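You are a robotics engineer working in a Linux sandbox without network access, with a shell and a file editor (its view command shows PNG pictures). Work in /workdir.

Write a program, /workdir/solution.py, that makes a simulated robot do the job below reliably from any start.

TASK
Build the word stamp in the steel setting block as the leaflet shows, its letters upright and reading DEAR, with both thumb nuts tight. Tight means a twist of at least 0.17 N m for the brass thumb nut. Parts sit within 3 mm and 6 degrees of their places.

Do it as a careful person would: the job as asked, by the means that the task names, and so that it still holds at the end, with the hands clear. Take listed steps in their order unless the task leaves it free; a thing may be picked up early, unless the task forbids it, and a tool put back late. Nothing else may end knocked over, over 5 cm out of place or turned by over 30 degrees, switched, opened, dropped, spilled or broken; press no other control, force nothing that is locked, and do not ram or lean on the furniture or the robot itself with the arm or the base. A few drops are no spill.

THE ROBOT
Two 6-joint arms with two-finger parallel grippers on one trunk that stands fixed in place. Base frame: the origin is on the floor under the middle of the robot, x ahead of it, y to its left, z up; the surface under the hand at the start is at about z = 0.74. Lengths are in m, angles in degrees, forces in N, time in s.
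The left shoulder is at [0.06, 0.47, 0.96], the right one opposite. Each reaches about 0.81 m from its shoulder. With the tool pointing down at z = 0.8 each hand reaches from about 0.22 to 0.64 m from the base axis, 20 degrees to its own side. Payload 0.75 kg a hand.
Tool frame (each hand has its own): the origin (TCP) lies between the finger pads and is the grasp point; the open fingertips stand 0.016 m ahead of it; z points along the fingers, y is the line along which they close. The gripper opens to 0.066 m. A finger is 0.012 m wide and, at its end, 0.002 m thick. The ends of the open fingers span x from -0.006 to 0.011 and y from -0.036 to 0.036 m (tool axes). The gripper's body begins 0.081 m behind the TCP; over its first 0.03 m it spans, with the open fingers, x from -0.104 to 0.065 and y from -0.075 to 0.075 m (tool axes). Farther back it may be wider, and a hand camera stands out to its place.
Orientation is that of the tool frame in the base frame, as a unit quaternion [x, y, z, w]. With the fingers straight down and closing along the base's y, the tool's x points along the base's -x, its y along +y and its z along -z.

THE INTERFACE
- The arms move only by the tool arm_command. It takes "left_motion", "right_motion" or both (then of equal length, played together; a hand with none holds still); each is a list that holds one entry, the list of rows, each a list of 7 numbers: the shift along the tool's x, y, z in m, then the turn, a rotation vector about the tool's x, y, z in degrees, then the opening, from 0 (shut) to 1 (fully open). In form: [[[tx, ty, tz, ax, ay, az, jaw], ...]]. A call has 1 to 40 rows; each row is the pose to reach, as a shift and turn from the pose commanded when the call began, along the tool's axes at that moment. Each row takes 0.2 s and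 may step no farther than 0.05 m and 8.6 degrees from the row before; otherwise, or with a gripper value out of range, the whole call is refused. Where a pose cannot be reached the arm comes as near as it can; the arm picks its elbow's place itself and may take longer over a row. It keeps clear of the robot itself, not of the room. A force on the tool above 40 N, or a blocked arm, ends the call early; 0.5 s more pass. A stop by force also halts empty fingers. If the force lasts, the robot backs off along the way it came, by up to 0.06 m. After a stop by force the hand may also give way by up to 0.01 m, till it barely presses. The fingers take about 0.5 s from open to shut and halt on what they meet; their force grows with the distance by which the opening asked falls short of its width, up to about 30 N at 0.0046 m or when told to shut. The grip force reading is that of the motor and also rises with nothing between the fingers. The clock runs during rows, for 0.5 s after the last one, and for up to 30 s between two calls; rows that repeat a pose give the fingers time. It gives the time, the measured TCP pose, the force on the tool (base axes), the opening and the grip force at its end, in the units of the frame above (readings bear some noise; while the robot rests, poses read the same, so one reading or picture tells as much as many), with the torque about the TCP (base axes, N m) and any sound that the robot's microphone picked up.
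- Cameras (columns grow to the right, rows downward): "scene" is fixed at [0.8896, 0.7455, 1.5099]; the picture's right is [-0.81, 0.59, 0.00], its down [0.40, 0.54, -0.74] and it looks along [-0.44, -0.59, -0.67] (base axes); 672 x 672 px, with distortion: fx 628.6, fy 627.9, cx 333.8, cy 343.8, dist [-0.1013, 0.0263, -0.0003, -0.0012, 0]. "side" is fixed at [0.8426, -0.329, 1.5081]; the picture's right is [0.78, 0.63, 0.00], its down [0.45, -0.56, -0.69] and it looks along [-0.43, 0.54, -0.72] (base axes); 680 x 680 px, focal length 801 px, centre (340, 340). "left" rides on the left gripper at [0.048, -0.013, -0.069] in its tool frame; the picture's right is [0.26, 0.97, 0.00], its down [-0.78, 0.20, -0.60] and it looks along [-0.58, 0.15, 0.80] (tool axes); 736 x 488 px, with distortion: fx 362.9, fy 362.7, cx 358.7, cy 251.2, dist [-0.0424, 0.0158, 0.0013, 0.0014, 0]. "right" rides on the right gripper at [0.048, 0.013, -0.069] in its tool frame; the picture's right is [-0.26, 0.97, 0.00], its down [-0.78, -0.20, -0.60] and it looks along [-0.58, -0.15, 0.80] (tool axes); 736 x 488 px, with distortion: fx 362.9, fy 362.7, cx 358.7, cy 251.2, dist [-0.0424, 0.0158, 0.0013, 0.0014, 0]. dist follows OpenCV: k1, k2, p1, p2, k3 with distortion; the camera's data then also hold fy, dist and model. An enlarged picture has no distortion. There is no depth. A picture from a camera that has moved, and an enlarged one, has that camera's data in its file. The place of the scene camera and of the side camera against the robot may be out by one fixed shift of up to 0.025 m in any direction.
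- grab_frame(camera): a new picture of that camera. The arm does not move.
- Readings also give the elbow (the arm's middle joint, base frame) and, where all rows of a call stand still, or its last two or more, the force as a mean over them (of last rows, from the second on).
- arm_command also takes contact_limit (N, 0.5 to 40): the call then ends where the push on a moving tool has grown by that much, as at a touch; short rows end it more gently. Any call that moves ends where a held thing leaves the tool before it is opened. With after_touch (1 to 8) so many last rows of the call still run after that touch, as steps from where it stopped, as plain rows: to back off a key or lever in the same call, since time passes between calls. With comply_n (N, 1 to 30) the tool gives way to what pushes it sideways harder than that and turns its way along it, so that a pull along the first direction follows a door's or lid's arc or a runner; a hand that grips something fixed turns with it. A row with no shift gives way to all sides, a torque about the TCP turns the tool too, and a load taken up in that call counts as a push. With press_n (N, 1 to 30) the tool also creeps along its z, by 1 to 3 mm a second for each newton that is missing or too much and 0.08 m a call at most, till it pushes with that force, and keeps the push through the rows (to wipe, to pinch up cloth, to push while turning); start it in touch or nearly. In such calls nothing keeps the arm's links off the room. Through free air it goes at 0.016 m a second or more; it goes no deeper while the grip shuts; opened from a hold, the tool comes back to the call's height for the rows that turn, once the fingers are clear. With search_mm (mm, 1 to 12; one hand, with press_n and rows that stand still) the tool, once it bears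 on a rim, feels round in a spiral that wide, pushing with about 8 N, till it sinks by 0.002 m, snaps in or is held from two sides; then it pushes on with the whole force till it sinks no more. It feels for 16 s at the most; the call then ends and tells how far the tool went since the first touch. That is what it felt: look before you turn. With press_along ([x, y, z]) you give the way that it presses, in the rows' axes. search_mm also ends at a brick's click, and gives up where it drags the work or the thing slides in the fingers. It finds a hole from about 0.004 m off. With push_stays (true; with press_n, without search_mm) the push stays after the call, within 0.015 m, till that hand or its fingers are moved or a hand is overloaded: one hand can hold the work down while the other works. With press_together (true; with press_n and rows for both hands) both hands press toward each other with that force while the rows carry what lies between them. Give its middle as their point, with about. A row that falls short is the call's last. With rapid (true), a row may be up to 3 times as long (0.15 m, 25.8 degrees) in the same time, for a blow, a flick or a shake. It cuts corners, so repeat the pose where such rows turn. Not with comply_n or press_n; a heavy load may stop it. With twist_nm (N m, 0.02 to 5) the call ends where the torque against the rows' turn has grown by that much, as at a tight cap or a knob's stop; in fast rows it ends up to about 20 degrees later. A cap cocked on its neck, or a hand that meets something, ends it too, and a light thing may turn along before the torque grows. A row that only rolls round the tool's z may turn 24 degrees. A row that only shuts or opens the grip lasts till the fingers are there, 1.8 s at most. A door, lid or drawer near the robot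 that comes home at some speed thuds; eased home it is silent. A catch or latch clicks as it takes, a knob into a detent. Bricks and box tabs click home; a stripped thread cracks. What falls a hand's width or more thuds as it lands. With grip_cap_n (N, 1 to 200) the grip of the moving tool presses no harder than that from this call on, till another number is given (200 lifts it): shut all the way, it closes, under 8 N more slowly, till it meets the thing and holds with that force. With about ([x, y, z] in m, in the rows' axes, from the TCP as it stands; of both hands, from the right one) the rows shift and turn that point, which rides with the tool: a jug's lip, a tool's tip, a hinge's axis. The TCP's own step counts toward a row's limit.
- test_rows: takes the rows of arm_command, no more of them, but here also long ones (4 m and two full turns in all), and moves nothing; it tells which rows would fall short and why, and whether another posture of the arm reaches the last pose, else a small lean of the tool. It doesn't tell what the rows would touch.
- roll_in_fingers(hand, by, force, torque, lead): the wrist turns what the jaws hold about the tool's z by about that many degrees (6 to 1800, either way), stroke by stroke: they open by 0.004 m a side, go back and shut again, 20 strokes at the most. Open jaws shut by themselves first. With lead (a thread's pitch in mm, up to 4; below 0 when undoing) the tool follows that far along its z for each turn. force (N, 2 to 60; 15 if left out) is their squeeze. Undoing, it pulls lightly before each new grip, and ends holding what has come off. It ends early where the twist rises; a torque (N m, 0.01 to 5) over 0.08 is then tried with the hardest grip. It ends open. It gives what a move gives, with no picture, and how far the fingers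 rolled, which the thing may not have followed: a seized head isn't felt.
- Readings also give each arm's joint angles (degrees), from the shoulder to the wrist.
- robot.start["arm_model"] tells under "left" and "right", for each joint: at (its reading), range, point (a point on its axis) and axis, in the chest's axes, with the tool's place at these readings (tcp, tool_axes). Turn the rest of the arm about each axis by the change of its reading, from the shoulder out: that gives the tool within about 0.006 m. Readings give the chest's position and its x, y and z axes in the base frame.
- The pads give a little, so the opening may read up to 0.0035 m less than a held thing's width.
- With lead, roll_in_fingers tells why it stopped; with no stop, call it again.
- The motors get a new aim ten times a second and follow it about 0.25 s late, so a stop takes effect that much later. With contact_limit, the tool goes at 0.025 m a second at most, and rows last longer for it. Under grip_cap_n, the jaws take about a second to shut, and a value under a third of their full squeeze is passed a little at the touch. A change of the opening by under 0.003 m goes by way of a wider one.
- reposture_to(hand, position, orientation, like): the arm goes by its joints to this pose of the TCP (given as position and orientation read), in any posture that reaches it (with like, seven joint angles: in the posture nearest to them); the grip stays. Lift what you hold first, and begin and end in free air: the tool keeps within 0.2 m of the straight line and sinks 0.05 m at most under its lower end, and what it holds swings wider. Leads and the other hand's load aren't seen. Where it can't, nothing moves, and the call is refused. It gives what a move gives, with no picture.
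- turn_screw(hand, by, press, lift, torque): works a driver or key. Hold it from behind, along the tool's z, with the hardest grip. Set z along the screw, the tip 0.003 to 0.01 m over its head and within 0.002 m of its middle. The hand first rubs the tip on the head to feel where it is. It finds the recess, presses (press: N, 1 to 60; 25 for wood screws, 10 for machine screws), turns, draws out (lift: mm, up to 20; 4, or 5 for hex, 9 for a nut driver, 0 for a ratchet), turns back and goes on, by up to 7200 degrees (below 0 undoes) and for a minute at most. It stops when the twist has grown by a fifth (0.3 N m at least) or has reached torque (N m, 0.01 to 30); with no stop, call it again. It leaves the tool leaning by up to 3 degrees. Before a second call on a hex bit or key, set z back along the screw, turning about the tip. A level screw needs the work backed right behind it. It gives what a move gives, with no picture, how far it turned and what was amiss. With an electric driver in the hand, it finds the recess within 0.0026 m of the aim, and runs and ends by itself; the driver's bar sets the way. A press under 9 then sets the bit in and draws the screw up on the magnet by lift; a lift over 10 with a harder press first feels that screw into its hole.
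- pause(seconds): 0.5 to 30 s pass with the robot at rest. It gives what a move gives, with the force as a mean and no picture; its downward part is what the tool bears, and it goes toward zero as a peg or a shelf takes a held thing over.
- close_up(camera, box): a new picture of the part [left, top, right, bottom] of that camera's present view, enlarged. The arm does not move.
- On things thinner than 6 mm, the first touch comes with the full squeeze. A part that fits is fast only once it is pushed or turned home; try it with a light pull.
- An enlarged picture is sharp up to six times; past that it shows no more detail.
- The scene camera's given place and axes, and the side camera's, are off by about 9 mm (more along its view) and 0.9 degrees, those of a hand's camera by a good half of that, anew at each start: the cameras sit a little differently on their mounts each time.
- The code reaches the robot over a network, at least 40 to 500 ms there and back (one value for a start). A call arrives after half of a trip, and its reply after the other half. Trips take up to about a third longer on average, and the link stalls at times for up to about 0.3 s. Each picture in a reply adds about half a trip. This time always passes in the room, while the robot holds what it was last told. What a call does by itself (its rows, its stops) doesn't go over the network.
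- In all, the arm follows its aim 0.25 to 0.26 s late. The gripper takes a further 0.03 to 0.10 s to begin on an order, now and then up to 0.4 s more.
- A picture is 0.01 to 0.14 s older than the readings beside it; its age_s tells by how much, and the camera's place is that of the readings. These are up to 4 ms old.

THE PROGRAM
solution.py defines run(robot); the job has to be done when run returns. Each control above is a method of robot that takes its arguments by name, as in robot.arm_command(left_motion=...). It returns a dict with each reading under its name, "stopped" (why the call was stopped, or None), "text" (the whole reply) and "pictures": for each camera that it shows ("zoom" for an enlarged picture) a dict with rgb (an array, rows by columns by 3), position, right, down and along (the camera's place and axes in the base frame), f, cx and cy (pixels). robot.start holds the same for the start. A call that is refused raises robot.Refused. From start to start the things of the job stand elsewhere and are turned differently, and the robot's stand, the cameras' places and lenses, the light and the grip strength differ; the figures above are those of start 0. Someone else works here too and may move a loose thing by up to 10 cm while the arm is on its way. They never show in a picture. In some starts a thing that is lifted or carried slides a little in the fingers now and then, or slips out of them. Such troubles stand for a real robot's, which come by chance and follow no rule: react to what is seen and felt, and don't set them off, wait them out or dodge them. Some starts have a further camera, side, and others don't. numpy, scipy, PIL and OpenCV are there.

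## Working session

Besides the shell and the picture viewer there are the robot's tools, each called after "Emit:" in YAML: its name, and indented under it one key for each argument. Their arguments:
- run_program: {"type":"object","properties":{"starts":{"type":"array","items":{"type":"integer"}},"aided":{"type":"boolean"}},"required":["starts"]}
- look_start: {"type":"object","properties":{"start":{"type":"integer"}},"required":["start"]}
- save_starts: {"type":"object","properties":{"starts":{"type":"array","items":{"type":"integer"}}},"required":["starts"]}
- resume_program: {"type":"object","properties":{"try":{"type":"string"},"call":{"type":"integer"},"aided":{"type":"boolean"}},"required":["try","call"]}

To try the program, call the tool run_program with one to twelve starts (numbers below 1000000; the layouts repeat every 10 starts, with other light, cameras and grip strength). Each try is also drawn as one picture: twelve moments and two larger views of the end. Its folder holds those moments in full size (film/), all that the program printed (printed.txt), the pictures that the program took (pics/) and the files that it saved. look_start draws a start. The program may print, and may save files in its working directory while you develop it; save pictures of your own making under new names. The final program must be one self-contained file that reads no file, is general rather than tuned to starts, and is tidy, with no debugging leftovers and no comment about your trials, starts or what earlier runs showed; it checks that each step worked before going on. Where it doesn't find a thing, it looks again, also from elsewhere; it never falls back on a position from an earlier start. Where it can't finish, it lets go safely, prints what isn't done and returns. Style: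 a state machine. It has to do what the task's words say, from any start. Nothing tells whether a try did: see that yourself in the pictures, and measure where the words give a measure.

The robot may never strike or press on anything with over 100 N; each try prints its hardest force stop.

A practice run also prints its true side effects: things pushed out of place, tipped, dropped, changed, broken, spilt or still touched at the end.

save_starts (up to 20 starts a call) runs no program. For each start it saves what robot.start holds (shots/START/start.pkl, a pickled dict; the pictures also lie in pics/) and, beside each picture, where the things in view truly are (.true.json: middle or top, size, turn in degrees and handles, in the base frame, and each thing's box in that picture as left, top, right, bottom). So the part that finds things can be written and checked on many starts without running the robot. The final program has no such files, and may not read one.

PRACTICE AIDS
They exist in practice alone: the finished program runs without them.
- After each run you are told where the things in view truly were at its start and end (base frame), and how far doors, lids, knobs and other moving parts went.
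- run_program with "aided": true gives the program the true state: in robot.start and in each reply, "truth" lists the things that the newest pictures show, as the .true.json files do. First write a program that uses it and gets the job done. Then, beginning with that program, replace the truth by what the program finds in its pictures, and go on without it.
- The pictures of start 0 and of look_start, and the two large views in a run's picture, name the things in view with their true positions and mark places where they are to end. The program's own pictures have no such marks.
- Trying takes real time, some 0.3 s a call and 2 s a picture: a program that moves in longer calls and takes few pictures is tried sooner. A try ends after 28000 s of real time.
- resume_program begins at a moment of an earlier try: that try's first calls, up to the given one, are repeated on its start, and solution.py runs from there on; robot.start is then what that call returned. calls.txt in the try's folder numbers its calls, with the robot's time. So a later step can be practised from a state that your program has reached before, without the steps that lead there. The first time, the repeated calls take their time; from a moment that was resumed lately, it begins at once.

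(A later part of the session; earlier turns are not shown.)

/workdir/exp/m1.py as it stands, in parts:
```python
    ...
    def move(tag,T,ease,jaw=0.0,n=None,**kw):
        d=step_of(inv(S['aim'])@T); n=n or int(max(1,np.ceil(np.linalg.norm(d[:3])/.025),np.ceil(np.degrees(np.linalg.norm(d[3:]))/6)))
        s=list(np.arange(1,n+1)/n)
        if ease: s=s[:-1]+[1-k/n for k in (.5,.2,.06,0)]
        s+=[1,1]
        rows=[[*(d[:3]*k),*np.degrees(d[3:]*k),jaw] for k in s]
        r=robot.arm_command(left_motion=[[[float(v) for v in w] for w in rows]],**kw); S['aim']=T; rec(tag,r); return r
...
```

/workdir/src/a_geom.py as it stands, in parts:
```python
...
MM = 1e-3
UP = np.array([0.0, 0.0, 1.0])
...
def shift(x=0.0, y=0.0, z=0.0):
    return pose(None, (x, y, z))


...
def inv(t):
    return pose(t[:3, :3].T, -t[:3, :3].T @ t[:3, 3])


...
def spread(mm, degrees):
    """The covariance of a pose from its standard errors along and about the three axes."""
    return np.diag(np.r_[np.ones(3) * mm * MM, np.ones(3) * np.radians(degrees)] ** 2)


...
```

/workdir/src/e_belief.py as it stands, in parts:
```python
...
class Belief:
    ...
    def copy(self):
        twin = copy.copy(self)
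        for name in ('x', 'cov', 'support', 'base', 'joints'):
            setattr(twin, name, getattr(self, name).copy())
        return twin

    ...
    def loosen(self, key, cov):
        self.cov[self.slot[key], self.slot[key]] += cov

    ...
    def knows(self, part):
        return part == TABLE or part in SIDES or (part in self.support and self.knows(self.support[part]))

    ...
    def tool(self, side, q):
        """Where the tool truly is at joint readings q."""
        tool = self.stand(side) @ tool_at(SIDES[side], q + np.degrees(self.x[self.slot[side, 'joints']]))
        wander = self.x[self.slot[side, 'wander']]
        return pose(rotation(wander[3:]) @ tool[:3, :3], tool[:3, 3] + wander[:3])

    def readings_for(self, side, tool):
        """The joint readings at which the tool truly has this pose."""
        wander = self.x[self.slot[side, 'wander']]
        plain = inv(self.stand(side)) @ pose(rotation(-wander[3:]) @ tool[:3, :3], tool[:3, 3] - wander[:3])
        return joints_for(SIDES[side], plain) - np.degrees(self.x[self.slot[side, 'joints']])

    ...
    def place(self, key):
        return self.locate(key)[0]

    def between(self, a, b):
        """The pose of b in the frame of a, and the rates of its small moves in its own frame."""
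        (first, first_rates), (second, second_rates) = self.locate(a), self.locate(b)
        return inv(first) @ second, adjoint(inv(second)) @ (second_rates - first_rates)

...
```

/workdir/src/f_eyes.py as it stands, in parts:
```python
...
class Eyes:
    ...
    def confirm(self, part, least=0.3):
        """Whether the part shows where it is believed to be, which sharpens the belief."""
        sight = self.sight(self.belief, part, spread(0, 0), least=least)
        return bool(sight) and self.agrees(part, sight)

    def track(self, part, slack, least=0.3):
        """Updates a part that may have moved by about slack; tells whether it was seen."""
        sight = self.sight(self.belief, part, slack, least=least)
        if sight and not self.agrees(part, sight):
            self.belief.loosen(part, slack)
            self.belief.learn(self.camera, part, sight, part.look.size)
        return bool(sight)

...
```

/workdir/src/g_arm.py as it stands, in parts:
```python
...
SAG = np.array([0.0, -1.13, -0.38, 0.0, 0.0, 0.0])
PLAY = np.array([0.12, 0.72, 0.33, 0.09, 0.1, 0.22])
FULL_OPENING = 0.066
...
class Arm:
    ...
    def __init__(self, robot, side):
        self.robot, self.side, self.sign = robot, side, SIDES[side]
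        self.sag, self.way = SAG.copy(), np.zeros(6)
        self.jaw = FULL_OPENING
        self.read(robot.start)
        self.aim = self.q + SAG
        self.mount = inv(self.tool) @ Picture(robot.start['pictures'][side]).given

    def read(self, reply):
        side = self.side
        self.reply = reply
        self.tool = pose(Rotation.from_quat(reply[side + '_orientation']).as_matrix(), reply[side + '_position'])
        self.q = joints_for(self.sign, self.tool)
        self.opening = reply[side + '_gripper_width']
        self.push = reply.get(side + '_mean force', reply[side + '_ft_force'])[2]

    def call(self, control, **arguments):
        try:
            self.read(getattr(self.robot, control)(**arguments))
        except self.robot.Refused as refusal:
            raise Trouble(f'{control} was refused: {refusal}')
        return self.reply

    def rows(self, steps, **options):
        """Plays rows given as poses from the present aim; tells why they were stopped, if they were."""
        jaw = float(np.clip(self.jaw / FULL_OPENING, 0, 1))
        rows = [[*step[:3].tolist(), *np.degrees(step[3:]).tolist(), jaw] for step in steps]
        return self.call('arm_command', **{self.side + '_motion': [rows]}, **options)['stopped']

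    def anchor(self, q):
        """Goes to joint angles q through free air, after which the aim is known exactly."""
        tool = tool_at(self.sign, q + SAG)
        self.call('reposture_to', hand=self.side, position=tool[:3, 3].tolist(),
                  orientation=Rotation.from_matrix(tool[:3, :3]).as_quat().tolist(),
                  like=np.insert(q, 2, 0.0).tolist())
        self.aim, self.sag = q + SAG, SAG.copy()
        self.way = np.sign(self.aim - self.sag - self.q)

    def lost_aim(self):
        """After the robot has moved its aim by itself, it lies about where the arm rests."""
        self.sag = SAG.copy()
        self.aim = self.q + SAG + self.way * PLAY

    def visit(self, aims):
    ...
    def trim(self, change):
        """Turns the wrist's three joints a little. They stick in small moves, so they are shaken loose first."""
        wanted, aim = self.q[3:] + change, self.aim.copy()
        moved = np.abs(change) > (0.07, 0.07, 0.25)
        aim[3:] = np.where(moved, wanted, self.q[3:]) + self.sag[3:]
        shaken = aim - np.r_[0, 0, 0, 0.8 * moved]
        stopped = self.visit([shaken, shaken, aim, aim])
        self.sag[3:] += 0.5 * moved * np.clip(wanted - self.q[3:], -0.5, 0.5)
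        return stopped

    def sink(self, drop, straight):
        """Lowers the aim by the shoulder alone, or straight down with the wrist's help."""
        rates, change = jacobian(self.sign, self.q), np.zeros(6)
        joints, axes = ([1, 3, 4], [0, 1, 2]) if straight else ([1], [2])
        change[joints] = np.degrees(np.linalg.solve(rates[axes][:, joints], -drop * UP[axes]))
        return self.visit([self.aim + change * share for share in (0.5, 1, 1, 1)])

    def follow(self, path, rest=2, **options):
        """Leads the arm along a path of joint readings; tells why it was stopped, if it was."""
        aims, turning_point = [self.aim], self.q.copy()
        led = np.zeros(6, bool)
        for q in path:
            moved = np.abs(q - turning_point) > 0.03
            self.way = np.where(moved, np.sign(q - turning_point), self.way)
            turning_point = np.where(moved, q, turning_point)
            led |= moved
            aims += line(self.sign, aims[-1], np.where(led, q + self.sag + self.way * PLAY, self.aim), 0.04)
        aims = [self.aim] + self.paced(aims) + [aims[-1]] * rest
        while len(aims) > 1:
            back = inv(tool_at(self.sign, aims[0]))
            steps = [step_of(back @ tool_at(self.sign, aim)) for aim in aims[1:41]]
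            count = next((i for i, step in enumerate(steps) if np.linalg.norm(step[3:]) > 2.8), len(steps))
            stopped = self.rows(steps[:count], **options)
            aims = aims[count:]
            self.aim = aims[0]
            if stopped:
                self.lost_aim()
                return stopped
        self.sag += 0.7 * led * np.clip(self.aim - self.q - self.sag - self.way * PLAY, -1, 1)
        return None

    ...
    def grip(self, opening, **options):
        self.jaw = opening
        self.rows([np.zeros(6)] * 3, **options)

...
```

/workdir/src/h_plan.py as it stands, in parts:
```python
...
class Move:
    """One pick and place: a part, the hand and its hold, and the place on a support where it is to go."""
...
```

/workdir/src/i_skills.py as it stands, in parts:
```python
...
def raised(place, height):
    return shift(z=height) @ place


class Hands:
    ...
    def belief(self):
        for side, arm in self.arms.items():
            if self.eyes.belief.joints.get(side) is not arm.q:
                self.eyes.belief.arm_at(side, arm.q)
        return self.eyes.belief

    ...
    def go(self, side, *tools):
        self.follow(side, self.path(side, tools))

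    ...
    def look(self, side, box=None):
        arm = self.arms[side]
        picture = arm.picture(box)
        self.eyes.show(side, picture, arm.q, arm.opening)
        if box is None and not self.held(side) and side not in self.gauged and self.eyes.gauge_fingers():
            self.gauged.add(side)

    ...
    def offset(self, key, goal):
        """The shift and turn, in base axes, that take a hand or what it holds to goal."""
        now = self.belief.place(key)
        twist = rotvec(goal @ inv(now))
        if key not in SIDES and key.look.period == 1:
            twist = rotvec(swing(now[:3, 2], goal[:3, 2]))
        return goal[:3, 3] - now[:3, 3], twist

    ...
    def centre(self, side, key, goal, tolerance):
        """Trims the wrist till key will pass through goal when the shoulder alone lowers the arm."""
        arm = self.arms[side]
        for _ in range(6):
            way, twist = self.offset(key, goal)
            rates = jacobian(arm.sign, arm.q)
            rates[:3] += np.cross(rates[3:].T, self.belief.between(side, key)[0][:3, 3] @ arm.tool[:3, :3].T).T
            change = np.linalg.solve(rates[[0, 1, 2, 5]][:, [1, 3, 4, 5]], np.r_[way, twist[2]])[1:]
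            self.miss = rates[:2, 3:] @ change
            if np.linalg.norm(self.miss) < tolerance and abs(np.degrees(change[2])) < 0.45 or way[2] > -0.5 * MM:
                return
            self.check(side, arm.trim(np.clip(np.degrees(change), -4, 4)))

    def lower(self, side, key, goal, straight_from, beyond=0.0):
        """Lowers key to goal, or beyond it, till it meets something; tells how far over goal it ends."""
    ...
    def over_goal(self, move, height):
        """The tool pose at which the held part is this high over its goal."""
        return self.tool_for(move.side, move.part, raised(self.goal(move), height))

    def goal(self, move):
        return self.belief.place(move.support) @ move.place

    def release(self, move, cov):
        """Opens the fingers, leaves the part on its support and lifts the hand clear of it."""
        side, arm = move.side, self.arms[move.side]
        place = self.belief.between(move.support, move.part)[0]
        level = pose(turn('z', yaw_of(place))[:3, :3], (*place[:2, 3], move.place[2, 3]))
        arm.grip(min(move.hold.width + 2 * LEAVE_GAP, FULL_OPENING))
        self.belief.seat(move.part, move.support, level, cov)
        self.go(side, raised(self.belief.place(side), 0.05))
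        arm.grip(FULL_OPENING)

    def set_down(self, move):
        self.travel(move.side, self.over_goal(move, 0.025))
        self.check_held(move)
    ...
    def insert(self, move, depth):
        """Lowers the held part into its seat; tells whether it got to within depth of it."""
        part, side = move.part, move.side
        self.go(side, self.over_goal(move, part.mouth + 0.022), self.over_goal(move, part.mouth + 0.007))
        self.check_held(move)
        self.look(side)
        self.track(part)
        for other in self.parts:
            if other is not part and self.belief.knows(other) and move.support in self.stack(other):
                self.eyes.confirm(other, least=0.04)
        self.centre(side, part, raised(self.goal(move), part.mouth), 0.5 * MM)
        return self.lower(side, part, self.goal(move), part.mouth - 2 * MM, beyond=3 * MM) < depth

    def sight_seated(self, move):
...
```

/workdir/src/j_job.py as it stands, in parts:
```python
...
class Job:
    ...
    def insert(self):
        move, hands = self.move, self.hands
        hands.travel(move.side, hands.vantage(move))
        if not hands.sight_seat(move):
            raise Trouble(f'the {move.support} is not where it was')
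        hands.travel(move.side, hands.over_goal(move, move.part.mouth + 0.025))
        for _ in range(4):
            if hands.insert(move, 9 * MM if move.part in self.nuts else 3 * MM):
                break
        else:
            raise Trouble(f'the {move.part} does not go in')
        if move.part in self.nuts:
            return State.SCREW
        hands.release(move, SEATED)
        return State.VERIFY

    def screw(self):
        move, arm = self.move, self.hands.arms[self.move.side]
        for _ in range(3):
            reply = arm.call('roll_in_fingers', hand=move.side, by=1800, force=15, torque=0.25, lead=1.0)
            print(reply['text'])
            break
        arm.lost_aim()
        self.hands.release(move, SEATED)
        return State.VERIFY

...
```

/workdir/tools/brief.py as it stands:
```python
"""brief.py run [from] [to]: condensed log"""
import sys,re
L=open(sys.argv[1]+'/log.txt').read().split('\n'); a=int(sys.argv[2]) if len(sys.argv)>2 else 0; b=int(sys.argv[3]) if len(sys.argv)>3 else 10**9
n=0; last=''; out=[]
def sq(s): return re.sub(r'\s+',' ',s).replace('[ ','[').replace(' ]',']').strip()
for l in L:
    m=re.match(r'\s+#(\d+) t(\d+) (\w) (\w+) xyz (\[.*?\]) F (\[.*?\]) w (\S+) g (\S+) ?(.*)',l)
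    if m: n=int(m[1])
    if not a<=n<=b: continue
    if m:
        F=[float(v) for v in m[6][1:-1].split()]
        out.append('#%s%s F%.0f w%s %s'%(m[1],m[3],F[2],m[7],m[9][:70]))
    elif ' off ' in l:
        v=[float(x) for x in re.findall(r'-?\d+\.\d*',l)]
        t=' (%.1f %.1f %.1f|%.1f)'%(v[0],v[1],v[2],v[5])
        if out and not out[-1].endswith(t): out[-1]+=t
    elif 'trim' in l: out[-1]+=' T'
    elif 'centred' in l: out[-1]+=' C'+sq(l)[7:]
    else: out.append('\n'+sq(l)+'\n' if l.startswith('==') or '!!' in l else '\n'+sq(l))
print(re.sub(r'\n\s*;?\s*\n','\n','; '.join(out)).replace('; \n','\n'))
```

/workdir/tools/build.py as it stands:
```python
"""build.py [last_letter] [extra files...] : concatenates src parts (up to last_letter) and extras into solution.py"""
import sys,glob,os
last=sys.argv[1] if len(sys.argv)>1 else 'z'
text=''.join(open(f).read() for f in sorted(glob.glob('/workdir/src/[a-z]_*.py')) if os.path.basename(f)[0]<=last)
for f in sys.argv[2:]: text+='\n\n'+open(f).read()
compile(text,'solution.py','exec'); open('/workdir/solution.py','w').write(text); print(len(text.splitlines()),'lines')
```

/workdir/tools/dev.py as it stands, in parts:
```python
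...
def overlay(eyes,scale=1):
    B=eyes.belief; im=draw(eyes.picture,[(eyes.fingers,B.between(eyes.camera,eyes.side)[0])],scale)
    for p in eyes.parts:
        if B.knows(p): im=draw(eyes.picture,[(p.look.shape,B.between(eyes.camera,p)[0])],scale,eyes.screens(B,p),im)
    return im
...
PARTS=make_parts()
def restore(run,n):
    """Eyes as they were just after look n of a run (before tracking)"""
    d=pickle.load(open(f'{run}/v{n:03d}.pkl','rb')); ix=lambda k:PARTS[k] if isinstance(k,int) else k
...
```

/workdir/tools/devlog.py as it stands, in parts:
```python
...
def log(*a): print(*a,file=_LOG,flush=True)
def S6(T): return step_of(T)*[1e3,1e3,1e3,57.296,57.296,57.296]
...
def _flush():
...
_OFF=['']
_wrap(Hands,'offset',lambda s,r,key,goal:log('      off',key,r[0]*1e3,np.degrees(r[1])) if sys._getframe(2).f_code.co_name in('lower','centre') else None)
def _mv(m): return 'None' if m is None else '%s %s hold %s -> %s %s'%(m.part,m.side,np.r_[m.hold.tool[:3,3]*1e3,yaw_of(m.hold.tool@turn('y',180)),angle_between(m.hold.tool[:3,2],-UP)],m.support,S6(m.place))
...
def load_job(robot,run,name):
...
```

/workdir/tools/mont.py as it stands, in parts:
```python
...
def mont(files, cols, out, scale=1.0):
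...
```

View /workdir/view/m.png

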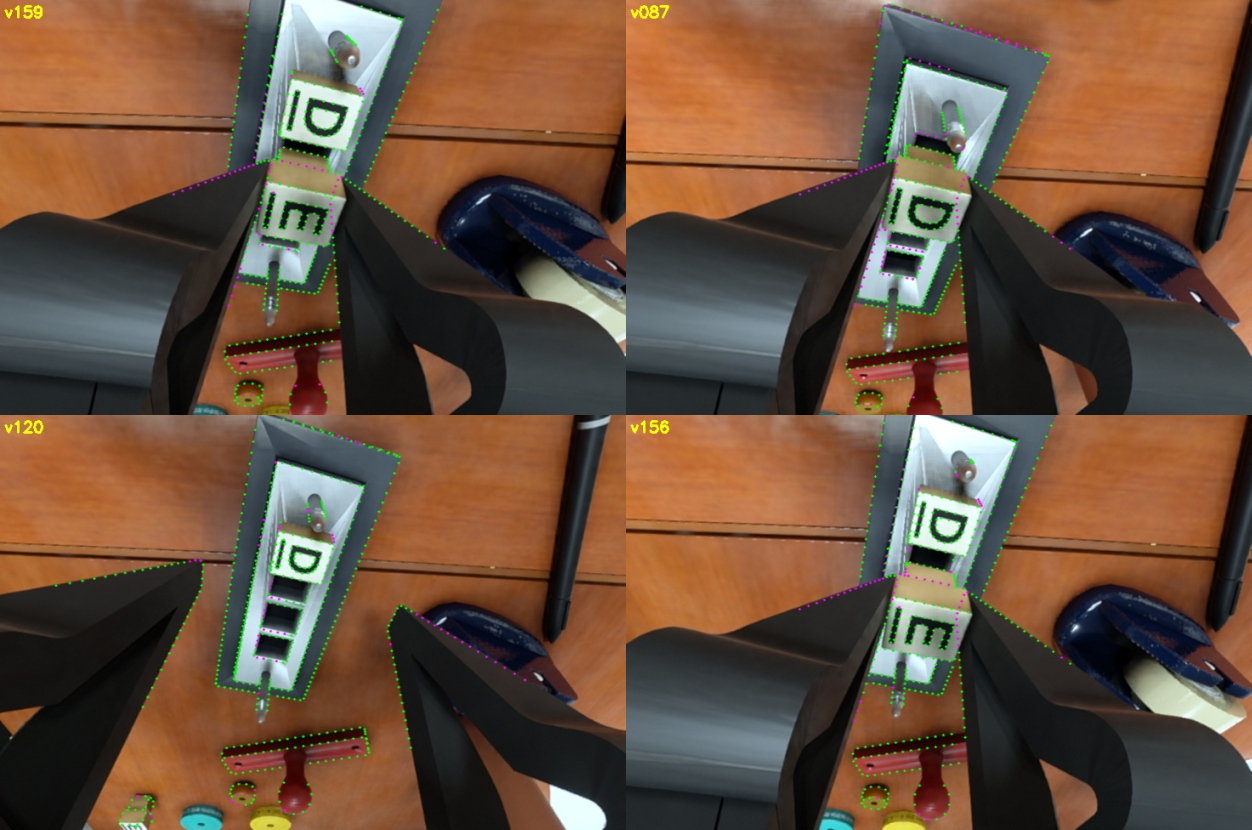

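```bash
cd /workdir; cat > exp/t_zoom.py <<'E'
exec(open('/workdir/tools/dev.py').read())
out=[]
for run,n,nxt,box in (('runs/021_start30',159,175,(270,0,520,360)),('runs/021_start30',120,124,(240,0,490,360))):
    E=restore(run,n); F=restore(run,nxt); B=F.belief
    for p in PARTS[:-1]:
        if E.belief.knows(p): E.track(p,spread(1,1),.04)
    im=overlay(E,3); x0,y0,x1,y1=box
    out.append(im[y0*3:y1*3,x0*3:x1*3])
mont(out,2,'view/m.png',1.0)
E
python exp/t_zoom.py
```

```text
(no output)
```

View /workdir/view/m.png

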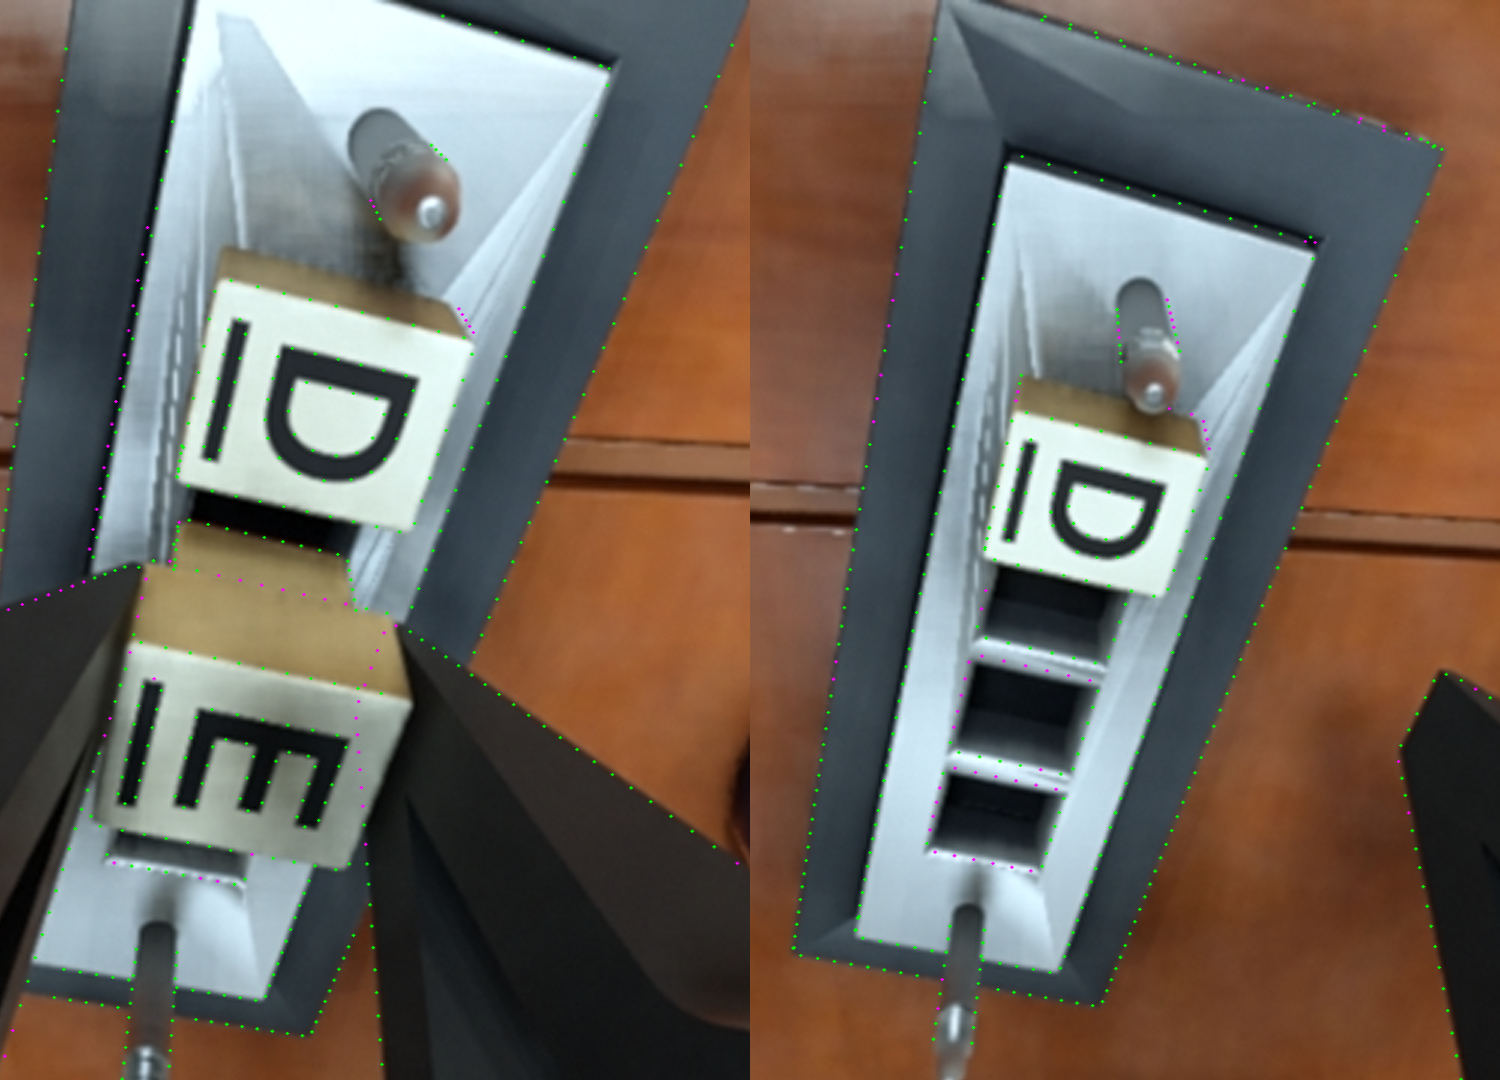

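```bash
cd /workdir; cat > exp/x_back.py <<'E'
def _run(robot):
    job,d=load_job(robot,'021_start30','v159'); H=job.hands; arm=H.arms['left']; arm.jaw=0; H.gauged={'left','right'}; H.parked={'right'}
    part=job.letters[1]; frame=job.frame
    sup,seats=job.seats(part); move=Move(part,'left',part.holds[0],sup,seats[0])
    arm.anchor(H.belief.readings_for('left',H.over_goal(move,0.045)))
    H.go('left',H.over_goal(move,0.024))
    H.belief.loosen(frame,spread(1,1))
    for k in range(2):
        H.look('left'); H.track(part); H.eyes.confirm(frame,.04); H.eyes.confirm(job.block,.04)
    def probe(tag):
        H.look('left'); B=H.belief.copy(); pred=B.between(frame,part)[0]; keep=H.eyes.belief
        H.eyes.belief=B; B.loosen(('left','wander'),spread(2,.5)); B.loosen(part,spread(1,2))
        ok=[bool(H.eyes.confirm(p,.04)) for p in (part,frame,job.block)]
        got=H.eyes.belief.between(frame,part)[0]
        log('PROBE',tag,ok,'pred',S6(inv(move.place)@pred),'seen',S6(inv(move.place)@got),'F',arm.push)
        _flush(); H.eyes.belief=keep
    probe('start')
    H.centre('left',part,raised(H.goal(move),part.mouth)@shift(y=-.0015),.0005); probe('centred')
    for i in range(9):
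        arm.sink(.0018,False); probe('sink')
        if arm.push>9: break
    r=robot.grab_frame(camera='left'); log([(t['name'],t['centre'],t['yaw']) for t in r['truth'] if 'letter' in t['name']])
    down=(arm.tool[:3,:3].T@-UP).tolist()
    r=arm.call('arm_command',left_motion=[[[0,0,0,0,0,0,0]]*5],press_n=6,search_mm=3,press_along=down); log(r['text']); probe('searched')
E
python tools/build.py z tools/devlog.py exp/x_back.py
```

```text
1754 lines
```

Emit:
resume_program:
  try: "021_start30"
  call: 158
  aided: true

```text
start 30: the program ran to its end; ended at 343 s after 29 calls; force stops 0; side effects: stamp e is still touched; picture: runs/023_start30/film.png
truly, at the start (base frame, m): steel setting block middle [0.481, 0.105, 0.748], turned -102.0 degrees; letter frame middle [0.368, 0.099, 0.765], turned 87.0 degrees; letter block middle [0.478, 0.227, 0.756], turned -171.0 degrees; letter block middle [0.331, -0.166, 0.756], turned -86.0 degrees; letter block middle [0.314, 0.216, 0.756], turned 6.0 degrees; letter block middle [0.297, -0.02, 0.756], turned -150.0 degrees; red stamp handle middle [0.493, -0.062, 0.768], turned 17.0 degrees; brass thumb nut middle [0.442, -0.136, 0.747], turned -88.0 degrees; brass thumb nut middle [0.289, 0.085, 0.747], turned -176.0 degrees; teal cipher disc middle [0.39, -0.205, 0.746], turned 12.0 degrees; white end cap middle [0.315, -0.215, 0.75], turned 90.0 degrees; yellow cipher disc middle [0.47, -0.205, 0.746], turned 137.0 degrees; pencil middle [0.621, -0.04, 0.827], turned 91.0 degrees; colored pencil middle [0.621, -0.031, 0.826], turned 90.0 degrees; colored pencil middle [0.621, -0.023, 0.827], turned 89.0 degrees; red cipher disc middle [0.39, -0.285, 0.746], turned -176.0 degrees
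truly, at the end (base frame, m): steel setting block middle [0.481, 0.105, 0.748], turned -102.0 degrees; letter frame middle [0.481, 0.105, 0.775], turned 78.0 degrees; letter block middle [0.488, 0.14, 0.775], turned -103.0 degrees; letter block middle [0.484, 0.115, 0.763], turned -101.0 degrees; letter block middle [0.314, 0.216, 0.756], turned 6.0 degrees; letter block middle [0.297, -0.02, 0.756], turned -150.0 degrees; red stamp handle middle [0.493, -0.062, 0.768], turned 17.0 degrees; brass thumb nut middle [0.442, -0.136, 0.747], turned -88.0 degrees; brass thumb nut middle [0.289, 0.085, 0.747], turned -176.0 degrees; used-up tape core middle [0.545, 0.22, 0.749], turned 90.0 degrees; tape spool middle [0.617, 0.061, 0.784], turned 160.0 degrees; tape roll middle [0.621, 0.06, 0.783], turned 160.0 degrees; tape dispenser middle [0.618, 0.061, 0.768], turned 160.0 degrees; black pen middle [0.632, 0.146, 0.745], turned 22.0 degrees; pen cap middle [0.654, 0.091, 0.745], turned 22.0 degrees; eraser middle [0.637, 0.013, 0.749], turned 146.0 degrees
```

```bash
cd /workdir; grep -v "^   #\|look\|off\|trim" runs/023_start30/log.txt | sed 's/  */ /g' | cut -c1-600
```

```text
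 sight letter E ok 0.91/0.71 paint moved [-0.57 -0.18 -0.77 -0.51 0.31 -0.13]
 surprise letter E 21
 -> letter E on left [ 0.59 -0.24 34.04 0.2 -179.35 -1.26] chi 21
 sight letter E ok 0.85/0.62 paint moved [ 0.22 -0.01 -0.08 -0.04 -0.27 0.19]
 -> letter E on left [ 0.54 -0.26 34.06 0.07 -179.41 -1.33] chi 0
PROBE start [True, True, True] pred [-0.58 -2.39 21.64 -0.22 0.1 -0.37] seen [-0.57 -2.35 21.7 -0.37 0.09 -0.32] F 1.6
 centred [-0.53 -0.3 ]
PROBE centred [True, True, True] pred [ 1. -4.53 16.89 -0.73 -0.58 -0.27] seen [ 1.09 -4.14 16.92 -0.48 -1.1 -0.24] F 0.4
PROBE sink [True, True, True] pred [ 0.48 -4.77 16.05 -0.76 -0.55 -0.28] seen [ 0.84 -4.86 16.42 -1.2 -0.98 -0.58] F 4.03
PROBE sink [True, True, True] pred [ 0.56 -4.63 16.01 -0.68 -0.6 -0.28] seen [ 0.96 -4.72 16.37 -1.05 -1. -0.55] F 6.53
PROBE sink [True, True, True] pred [ 0.12 -5.65 16.44 -0.94 -0.46 -0.27] seen [ 0.7 -5.06 16.28 -0.3 -1.03 -0.17] F 2.01
PROBE sink [True, True, True] pred [ 0.23 -5.48 16.37 -0.9 -0.48 -0.28] seen [ 0.82 -4.98 16.19 -0.38 -1.11 -0.23] F 5.99
PROBE sink [True, True, True] pred [ 0.34 -5.3 16.29 -0.87 -0.49 -0.28] seen [ 0.84 -4.9 16.24 -0.41 -1.06 -0.23] F 6.82
PROBE sink [True, True, True] pred [ 0.7 -5.14 16.19 -1.02 -0.42 -0.02] seen [ 0.86 -4.8 16.25 -0.7 -0.93 0.07] F 8.37
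PROBE sink [True, True, True] pred [ 0.79 -4.94 16.1 -0.99 -0.43 0.03] seen [ 0.88 -4.84 16.28 -1.1 -0.9 0.01] F 10.25
[('letter frame', [0.481, 0.105, 0.775], 79.0), ('letter block', [0.488, 0.139, 0.775], -103.0), ('letter block', [0.478, 0.116, 0.779], -101.0), ('letter block', [0.314, 0.216, 0.756], 6.0), ('letter block', [0.297, -0.02, 0.756], -150.0)]
clock: 342.9
left_position: [0.484, 0.1155, 0.7819]
left_orientation: [0.764, 0.645, -0.02, 0.006]
left_ft_force: [-3.3, 2.2, 4.4]
left_mean force: [-1.08, 0.93, 6.92]
left_wrist_torque: [-0.12, -0.04, -0.02]
left_gripper_width: 0.0226
left_gripper_force: 32.7
left_joint angles: [39.1, 52.5, 0.0, 59.9, 2.5, 67.3, -61.6]
left_elbow: [0.2751, 0.2975, 1.0935]
right_position: [0.2699, -0.3395, 1.0834]
right_orientation: [-0.084, 0.996, 0.041, -0.007]
right_ft_force: [0.1, -0.2, 1.2]
right_mean force: [0.29, 0.22, -0.06]
right_wrist_torque: [-0.01, 0.01, 0.04]
right_gripper_width: 0.0655
right_gripper_force: 0.1
right_joint angles: [28.1, -21.8, 0.0, 107.7, 4.7, 93.1, 18.7]
right_elbow: [0.0106, -0.4963, 1.2633]
left joints allow a turn about the tool's z of: [110.0, -230.0]
the left tool went since the first touch: [0.0054, -0.0005, -0.016]
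chest position: [-0.0001, 0.0001, 0.9601]
chest axes: [[1.0, 0.0, 0.0002], [0.0, 1.0, 0.0], [-0.0002, 0.0, 1.0]]
stopped in row 5 (left hand): it sank and bears again, or is held from two sides; the commanded pose is now the measured one
PROBE searched [True, True, True] pred [ 0.13 0.18 -0.01 -1.29 -0.23 -0.21] seen [ 0.2 0.14 0.37 -1.32 0.02 0.18] F 6.92
```

```bash
cd /workdir
python - <<'E'
p='src/g_arm.py'; s=open(p).read()
s=s.replace('''        shaken = aim - np.r_[0, 0, 0, 0.8 * moved]''','''        shaken = aim - np.r_[0, 0, 0, 1.0 * moved]''')
s=s.replace('''    def follow(self, path''','''    def seek(self, down):
        """Presses along down (tool axes) and feels round for the hole that the held part is to sink into."""
        self.rows([np.zeros(6)] * 5, press_n=6, search_mm=3, press_along=down.tolist())
        self.lost_aim()

    def follow(self, path''')
s=s.replace('''        self.aim, self.sag = q + SAG, SAG.copy()
''','''        self.aim, self.sag, self.anchored = q + SAG, SAG.copy(), True
''')
s=s.replace('''        self.sag = SAG.copy()
        self.aim = self.q + SAG + self.way * PLAY
''','''        self.aim, self.sag, self.anchored = self.q + SAG + self.way * PLAY, SAG.copy(), False
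''')
s=s.replace('''        self.sag, self.way = SAG.copy(), np.zeros(6)
        self.jaw = FULL_OPENING
        self.read(robot.start)
        self.aim = self.q + SAG
''','''        self.way, self.jaw = np.zeros(6), FULL_OPENING
        self.read(robot.start)
        self.lost_aim()
''')
open(p,'w').write(s)
p='src/i_skills.py'; s=open(p).read()
s=s.replace('''        for _ in range(6):
            way, twist''','''        for _ in range(4):
            way, twist''')
s=s.replace("or way[2] > -0.5 * MM:","or way[2] > -2 * MM:")
s=s.replace('''        self.go(side, raised(self.belief.place(side), 0.05))
        arm.grip(FULL_OPENING)
''','''        self.go(side, raised(self.belief.place(side), 0.05))
        arm.grip(FULL_OPENING)
        if not arm.anchored:
            arm.anchor(arm.q)
''')
s=s.replace('''part.mouth + 0.022), self.over_goal(move, part.mouth + 0.007))''','''part.mouth + 0.024), self.over_goal(move, part.mouth + 0.009))''')
s=s.replace('''        self.centre(side, part, raised(self.goal(move), part.mouth), 0.5 * MM)
        return self.lower(side, part, self.goal(move), part.mouth - 2 * MM, beyond=3 * MM) < depth
''','''        goal = self.goal(move)
        self.centre(side, part, raised(goal, part.mouth), 0.7 * MM)
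        height = self.lower(side, part, goal, part.mouth - 2 * MM, beyond=3 * MM)
        for _ in range(2):
            if height > depth:
                self.arms[side].seek(-self.belief.place(side)[2, :3])
                height = -self.offset(part, goal)[0][2]
        return height < depth
''')
open(p,'w').write(s)
p='tools/devlog.py'; s=open(p).read()
s=s.replace("in('lower','centre')","in('lower','centre','insert','screw')")
open(p,'w').write(s)
p='src/j_job.py'; s=open(p).read()
s=s.replace('''            print(reply['text'])
            break
''','''            self.hands.offset(move.part, self.hands.goal(move))
            if 'twist' in reply['text']:
                break
''')
open(p,'w').write(s)
E
python tools/build.py z tools/devlog.py
```

```text
1740 lines
```

Emit:
run_program:
  starts: [30,39]

```text
start 30: the program ran to its end; ended at 766 s after 338 calls; force stops 0; side effects: none; picture: runs/024_start30/film.png
truly, at the start (base frame, m): steel setting block middle [0.481, 0.105, 0.748], turned -102.0 degrees; letter frame middle [0.368, 0.099, 0.765], turned 87.0 degrees; letter block middle [0.478, 0.227, 0.756], turned -171.0 degrees; letter block middle [0.331, -0.166, 0.756], turned -86.0 degrees; letter block middle [0.314, 0.216, 0.756], turned 6.0 degrees; letter block middle [0.297, -0.02, 0.756], turned -150.0 degrees; red stamp handle middle [0.493, -0.062, 0.768], turned 17.0 degrees; brass thumb nut middle [0.442, -0.136, 0.747], turned -88.0 degrees; brass thumb nut middle [0.289, 0.085, 0.747], turned -176.0 degrees; teal cipher disc middle [0.39, -0.205, 0.746], turned 12.0 degrees; white end cap middle [0.315, -0.215, 0.75], turned 90.0 degrees; yellow cipher disc middle [0.47, -0.205, 0.746], turned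 137.0 degrees; pencil middle [0.621, -0.04, 0.827], turned 91.0 degrees; colored pencil middle [0.621, -0.031, 0.826], turned 90.0 degrees; colored pencil middle [0.621, -0.023, 0.827], turned 89.0 degrees; red cipher disc middle [0.39, -0.285, 0.746], turned -176.0 degrees
truly, at the end (base frame, m): steel setting block middle [0.481, 0.105, 0.748], turned -102.0 degrees; letter frame middle [0.48, 0.105, 0.775], turned 78.0 degrees; letter block middle [0.487, 0.136, 0.763], turned -102.0 degrees; letter block middle [0.482, 0.115, 0.763], turned -102.0 degrees; letter block middle [0.478, 0.095, 0.763], turned -102.0 degrees; letter block middle [0.474, 0.073, 0.763], turned -102.0 degrees; red stamp handle middle [0.481, 0.105, 0.807], turned 78.0 degrees; brass thumb nut middle [0.424, -0.114, 0.747], turned -83.0 degrees; brass thumb nut middle [0.492, 0.158, 0.799], turned -169.0 degrees; teal cipher disc middle [0.39, -0.205, 0.746], turned 12.0 degrees; white end cap middle [0.315, -0.215, 0.75], turned 90.0 degrees; yellow cipher disc middle [0.47, -0.205, 0.746], turned 137.0 degrees; red cipher disc middle [0.39, -0.285, 0.746], turned -176.0 degrees; steel knurled nut middle [0.312, -0.29, 0.747], turned 90.0 degrees; purple cipher disc middle [0.47, -0.285, 0.746], turned -82.0 degrees; pencil middle [0.621, -0.04, 0.827], turned 91.0 degrees
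truly, parts that move: ink pad lid turns from 0 (shut) to 178 (open) degrees: 178 at the start, 178 to 178 on the way, 178 at the end
set_down: the right arm was stopped: stopped in row 11 (right hand): the held thing left the tool; the commanded pose is now the measured one

start 39: the program ran to its end; ended at 286 s after 80 calls; force stops 0; side effects: stamp frame is still touched; picture: runs/024_start39/film.png
truly, at the start (base frame, m): steel setting block middle [0.455, 0.17, 0.748], turned -90.0 degrees; letter frame middle [0.369, 0.102, 0.765], turned -89.0 degrees; letter block middle [0.516, 0.213, 0.756], turned -138.0 degrees; letter block middle [0.376, 0.332, 0.756], turned 151.0 degrees; letter block middle [0.418, 0.019, 0.756], turned -170.0 degrees; letter block middle [0.492, 0.293, 0.756], turned 28.0 degrees; red stamp handle middle [0.307, 0.214, 0.768], turned -98.0 degrees; brass thumb nut middle [0.383, -0.03, 0.747], turned 19.0 degrees; brass thumb nut middle [0.489, 0.012, 0.747], turned -103.0 degrees; teal cipher disc middle [0.39, -0.105, 0.746], turned 12.0 degrees; white end cap middle [0.315, -0.115, 0.75], turned 90.0 degrees; yellow cipher disc middle [0.47, -0.105, 0.746], turned 137.0 degrees; red cipher disc middle [0.39, -0.185, 0.746], turned -176.0 degrees; steel knurled nut middle [0.312, -0.19, 0.747], turned 90.0 degrees; purple cipher disc middle [0.47, -0.185, 0.746], turned -82.0 degrees; pencil middle [0.621, 0.06, 0.827], turned 91.0 degrees
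truly, at the end (base frame, m): steel setting block middle [0.459, 0.18, 0.748], turned -93.0 degrees; letter frame middle [0.459, 0.174, 0.78], turned -92.0 degrees; letter block middle [0.516, 0.213, 0.756], turned -138.0 degrees; letter block middle [0.376, 0.332, 0.756], turned 151.0 degrees; letter block middle [0.418, 0.019, 0.756], turned -170.0 degrees; letter block middle [0.492, 0.293, 0.756], turned 28.0 degrees; red stamp handle middle [0.307, 0.214, 0.768], turned -98.0 degrees; brass thumb nut middle [0.383, -0.03, 0.747], turned 19.0 degrees; brass thumb nut middle [0.489, 0.012, 0.747], turned -103.0 degrees; tape spool middle [0.617, 0.161, 0.784], turned 160.0 degrees; tape roll middle [0.621, 0.16, 0.783], turned 160.0 degrees; tape dispenser middle [0.618, 0.161, 0.768], turned 160.0 degrees; used-up tape core middle [0.545, 0.32, 0.749], turned 90.0 degrees; black pen middle [0.632, 0.246, 0.745], turned 22.0 degrees; eraser middle [0.637, 0.113, 0.749], turned 146.0 degrees; pen cap middle [0.654, 0.191, 0.745], turned 22.0 degrees
insert: the frame does not go in
```

```bash
cd /workdir; grep -n "==" runs/024_start30/log.txt | cut -d= -f3 | tr '\n' ';'; echo;  awk '/== INSERT first nut/,0' runs/024_start30/log.txt | grep -v "^right_\|^chest\|elbow\|orient" | sed 's/  */ /g' | cut -c1-220 | head -150
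```

```text
 SURVEY  at 4 cpu 1; CHOOSE  at 10 cpu 22; PICK frame at 10 cpu 22; INSERT frame at 24 cpu 26; VERIFY frame at 47 cpu 29; CHOOSE frame at 48 cpu 29; PICK letter D at 48 cpu 30; SET_DOWN letter D at 63 cpu 33; CHOOSE letter D at 74 cpu 34; PICK letter D at 74 cpu 35; INSERT letter D at 83 cpu 38; VERIFY letter D at 103 cpu 40; CHOOSE letter D at 104 cpu 42; PICK letter E at 104 cpu 42; SET_DOWN letter E at 117 cpu 45; CHOOSE letter E at 126 cpu 47; PICK letter E at 126 cpu 47; INSERT letter E at 137 cpu 50; VERIFY letter E at 158 cpu 53; CHOOSE letter E at 159 cpu 54; PICK letter A at 159 cpu 54; INSERT letter A at 172 cpu 57; VERIFY letter A at 192 cpu 60; CHOOSE letter A at 193 cpu 61; PICK letter R at 193 cpu 62; INSERT letter R at 208 cpu 63; VERIFY letter R at 227 cpu 66; CHOOSE letter R at 228 cpu 67; PICK handle at 228 cpu 68; SET_DOWN handle at 239 cpu 71; CHOOSE handle at 248 cpu 72; PICK handle at 248 cpu 72; INSERT handle at 261 cpu 74; VERIFY handle at 287 cpu 78; CHOOSE handle at 288 cpu 79; PICK first nut at 288 cpu 80; INSERT first nut at 302 cpu 83; SCREW first nut at 319 cpu 86; VERIFY first nut at 325 cpu 86; CHOOSE first nut at 326 cpu 86; PICK second nut at 326 cpu 87; SET_DOWN second nut at 337 cpu 89;
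== INSERT first nut at 302 cpu 83
 #303 t577 l arm_ xyz [487.6 157.3 849. ] F [-4.88 3.71 -0.32] w 23.7 g 33 
 look v304 left 
 sight first nut ok 0.92/0.69 paint moved [ 1.93 0.58 -1.56 1.37 -1.55 -0. ]
 -> first nut on left [ -1.81 0.36 21.86 0.01 178.8 -1.18] chi 7
 sight setting block ok 1.00/0.30 paint moved [ 0.1 0.07 -0.46 0.09 0.08 -0.08]
 -> setting block on table [483.52 107.28 -0. 0.01 -0.07 78.23] chi 7
 sight frame NO 0.92/0.13 paint moved [ 0.1 0.25 -0.18 -0.3 1.14 0.1 ]
 #305 t580 l arm_ xyz [487.8 156.5 848.9] F [-5.22 3.83 -0.19] w 23.7 g 33 
 #306 t582 l arm_ xyz [488.3 157. 834.6] F [ 0.59 -0.14 1.03] w 23.7 g 33 
 look v307 left 
 sight first nut ok 1.00/0.71 paint moved [ 0.23 0. -0.38 -0.04 -0.39 0. ]
 -> first nut on left [ -1.89 0.35 22. 0.01 178.65 -1.15] chi 0
 off first nut [-0.72 0.06 -9.47] [-0.16 0.28 0. ]
 trim [ 0.11 -0.52 -0.05]
 #308 t584 l arm_ xyz [488.7 156.7 830.8] F [-3. 3.1 0.7] w 23.7 g 33 
 off first nut [-1.05 0.4 -5.95] [-0.22 0.28 0. ]
 centred [ 0.33 -0.58]
 off first nut [ -1.05 0.4 -18.45] [-0.22 0.28 0. ]
 #309 t585 l arm_ xyz [488.7 156.7 830.7] F [-2.19 1.45 0.54] w 23.7 g 33 
 off first nut [ -1.05 0.4 -18.35] [-0.22 0.28 0. ]
 #310 t586 l arm_ xyz [488.8 156.6 829.7] F [ 1.05 -0.58 1.3 ] w 23.7 g 33 
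 off first nut [ -1.19 0.56 -17.36] [-0.11 0.39 0.01]
 #311 t588 l arm_ xyz [488. 157. 826.8] F [-4.21 2.81 0.08] w 23.7 g 33 
 off first nut [ -0.25 0.08 -14.46] [-0.22 0.04 -0. ]
 #312 t589 l arm_ xyz [488.1 157. 826.5] F [0.28 0. 1.29] w 23.7 g 33 
 off first nut [ -0.35 0.08 -14.16] [-0.22 0.04 -0. ]
 #313 t590 l arm_ xyz [487.3 157.8 823.4] F [-1.63 1.28 0.61] w 23.7 g 33 
 off first nut [ 0.52 -0.86 -11.1 ] [-0.56 -0.19 -0.01]
 #314 t592 l arm_ xyz [487.4 157.7 823. ] F [-0.06 0.25 1.42] w 23.7 g 33 
 off first nut [ 0.43 -0.72 -10.69] [-0.44 -0.19 -0.01]
 #315 t593 l arm_ xyz [487. 157.9 821. ] F [-1.54 1.75 1.88] w 23.7 g 32 
 off first nut [ 0.87 -1.01 -8.72] [-0.67 -0.31 -0.01]
 #316 t595 l arm_ xyz [487.7 157.7 820.1] F [-0.48 0.74 2.23] w 23.7 g 34 
 off first nut [ 0.18 -0.77 -7.81] [-0.55 -0.31 -0.01]
 #317 t596 l arm_ xyz [488.5 158. 816.5] F [ 1.25 -0.31 1.55] w 23.5 g 33 
 off first nut [-0.65 -1.02 -4.22] [-0.44 -0.2 -0.01]
 #318 t597 l arm_ xyz [488.8 158.1 816.6] F [-2.56 2.76 5.11] w 23.2 g 33 
 off first nut [-0.94 -1.12 -4.32] [-0.44 -0.2 -0.01]
 #319 t599 l arm_ xyz [489.3 158. 816.4] F [-3.39 3.03 8.59] w 23.2 g 33 
 off first nut [-1.44 -1.02 -4.13] [-0.44 -0.2 -0.01]
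== SCREW first nut at 319 cpu 86
 #320 t658 l roll xyz [491.6 161.9 819.5] F [ 3.7 -1.28 -0.11] w 66.0 g 0 
clock: 657.9
left_position: [0.4916, 0.1619, 0.8195]
left_ft_force: [3.0, -2.2, 0.2]
left_mean force: [3.7, -1.28, -0.11]
left_wrist_torque: [0.01, 0.05, -0.01]
left_gripper_width: 0.066
left_gripper_force: 0.0
left_joint angles: [35.0, 45.8, 0.0, 65.2, 1.5, 70.8, -149.6]
fingers rolled: 550.0
strokes: 4
 off first nut [ 0.05 -4.73 -8.02] [-0.11 -3.44 -0.06]
 #321 t730 l roll xyz [491.6 154.5 799.2] F [ 2.11 -1.19 0.15] w 65.9 g 0 the twist at the wrist rose to the torque asked for
clock: 730.3
left_position: [0.4916, 0.1545, 0.7992]
left_ft_force: [2.5, -1.1, 0.6]
left_mean force: [2.11, -1.19, 0.15]
left_wrist_torque: [0.04, 0.07, 0.02]
left_gripper_width: 0.0659
left_gripper_force: 0.2
left_joint angles: [35.8, 48.5, 0.0, 64.1, 1.1, 69.3, -78.5]
fingers rolled: 180.0
strokes: 4
stopped: the twist at the wrist rose to the torque asked for
 off first nut [-1.39 4.21 12.36] [ 0.49 -1.81 -0.03]
 #322 t732 l arm_ xyz [491.6 154.5 799.2] F [ 2.27 -1.53 0.05] w 31.2 g 2 
 #323 t734 l arm_ xyz [491.4 155.2 849.2] F [ 0.66 -1.04 -2.72] w 31.0 g 0 
 #324 t735 l arm_ xyz [492.3 154.2 853. ] F [ 0.19 0. -2.55] w 66.0 g 0 
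 #325 t736 l repo xyz [492.5 154. 853.2] F [ 1.4 -0.3 -0.2] w 66.0 g 0 
== VERIFY first nut at 325 cpu 86
 look v326 left 
 sight setting block ok 0.88/0.60 paint moved [-0.4 0.03 0.22 -0. -0.04 -0.41]
 -> setting block on table [483.54 107.25 -0. 0.01 -0.06 78.2 ] chi 8
 sight frame NO 0.98/0.36 nopaint moved [ 0.38 -0.01 0.36 0.37 1.56 -0.34]
 sight first nut ok 0.86/1.00 paint moved [-3.29 -2.94 2.56 0.48 -3.12 0.02]
 surprise first nut 32
 -> first nut on frame [ 53.64 -0.2 39.32 4.59 0.1 166.04] chi 32
== CHOOSE first nut at 326 cpu 86
 move second nut right hold [-0. 0. 20.5 0. 0. ] -> table [320. -20. 0. 0. 0. 0.]
== PICK second nut at 326 cpu 87
 #327 t747 l arm_ xyz [ 277.9 303.5 1104.2] F [ 3.2 -2.8 1.2] w 66.0 g 0 
 #328 t748 l arm_ xyz [ 261.2 357.5 1102.9] F [ 2.5 -1.46 1.6 ] w 66.0 g 0 
 #329 t753 r arm_ xyz [ 437.5 -139.5 818.5] F [-4.12 -3.42 0.36] w 66.0 g 0 
 look v330 right 
 sight second nut ok 0.81/1.00 paint moved [-0.1 -0.21 0.05 -0. -0.05 0.03]
 -> second nut on table [ 444.29 -133.51 -0.05 -0.01 -0. -0.1 ] chi 0
 #331 t756 r arm_ xyz [ 440.3 -138.6 781.5] F [1.09 0.77 1.69] w 37.2 g 0 
 look v332 right 
 sight second nut ok 0.78/1.00 paint moved [-0.13 -0.05 -0.08 0.02 -0.01 0.01]
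 -> second nut on table [ 444.28 -133.52 -0.05 -0.01 -0. -0.1 ] chi 0
 #333 t758 r arm_ xyz [ 439.6 -139.8 764.9] F [-1.75 -1.09 1.21] w 37.2 g 0 
 off right [ 1.3 1.11 -2.99] [ 0.26 -0.42 0.05]
 trim [ 0.05 -0.82 -0.13]
 #334 t759 r arm_ xyz [ 442.8 -137.6 763.5] F [ 1.2 1.2 -0.1] w 37.2 g 0 
 off right [-1.69 -1.29 -1.62] [-0.55 0.38 0.23]
 centred [-1.21 -0.89]
 off right [-1.69 -1.29 -1.62] [-0.55 0.38 0.23]
 #335 t760 r arm_ xyz [ 442.4 -138. 763.3] F [0.35 0.54 0.61] w 37.2 g 0 
 off right [-1.32 -0.86 -1.42] [-0.44 0.27 0.23]
 #336 t762 r arm_ xyz [ 442.2 -138.4 762.6] F [0.8 1.1 1.39] w 37.2 g 0 
 off right [-1.1 -0.46 -0.72] [-0.44 0.26 0.22]
 #337 t763 r arm_ xyz [ 442. -138.6 762.4] F [-0.33 -0.2 1.02] w 24.1 g 34 
== SET_DOWN second nut at 337 cpu 89
 #338 t766 r arm_ xyz [369.2 -68.3 796.4] F [ 4.5 3.9 -0.3] w 0.1 g 25 stopped in row 11 (right hand): the held thing left the tool; the commanded pose is now the measured one
!! TROUBLE the right arm was stopped: stopped in row 11 (right hand): the held thing left the tool; the commanded pose is now the measured one
```

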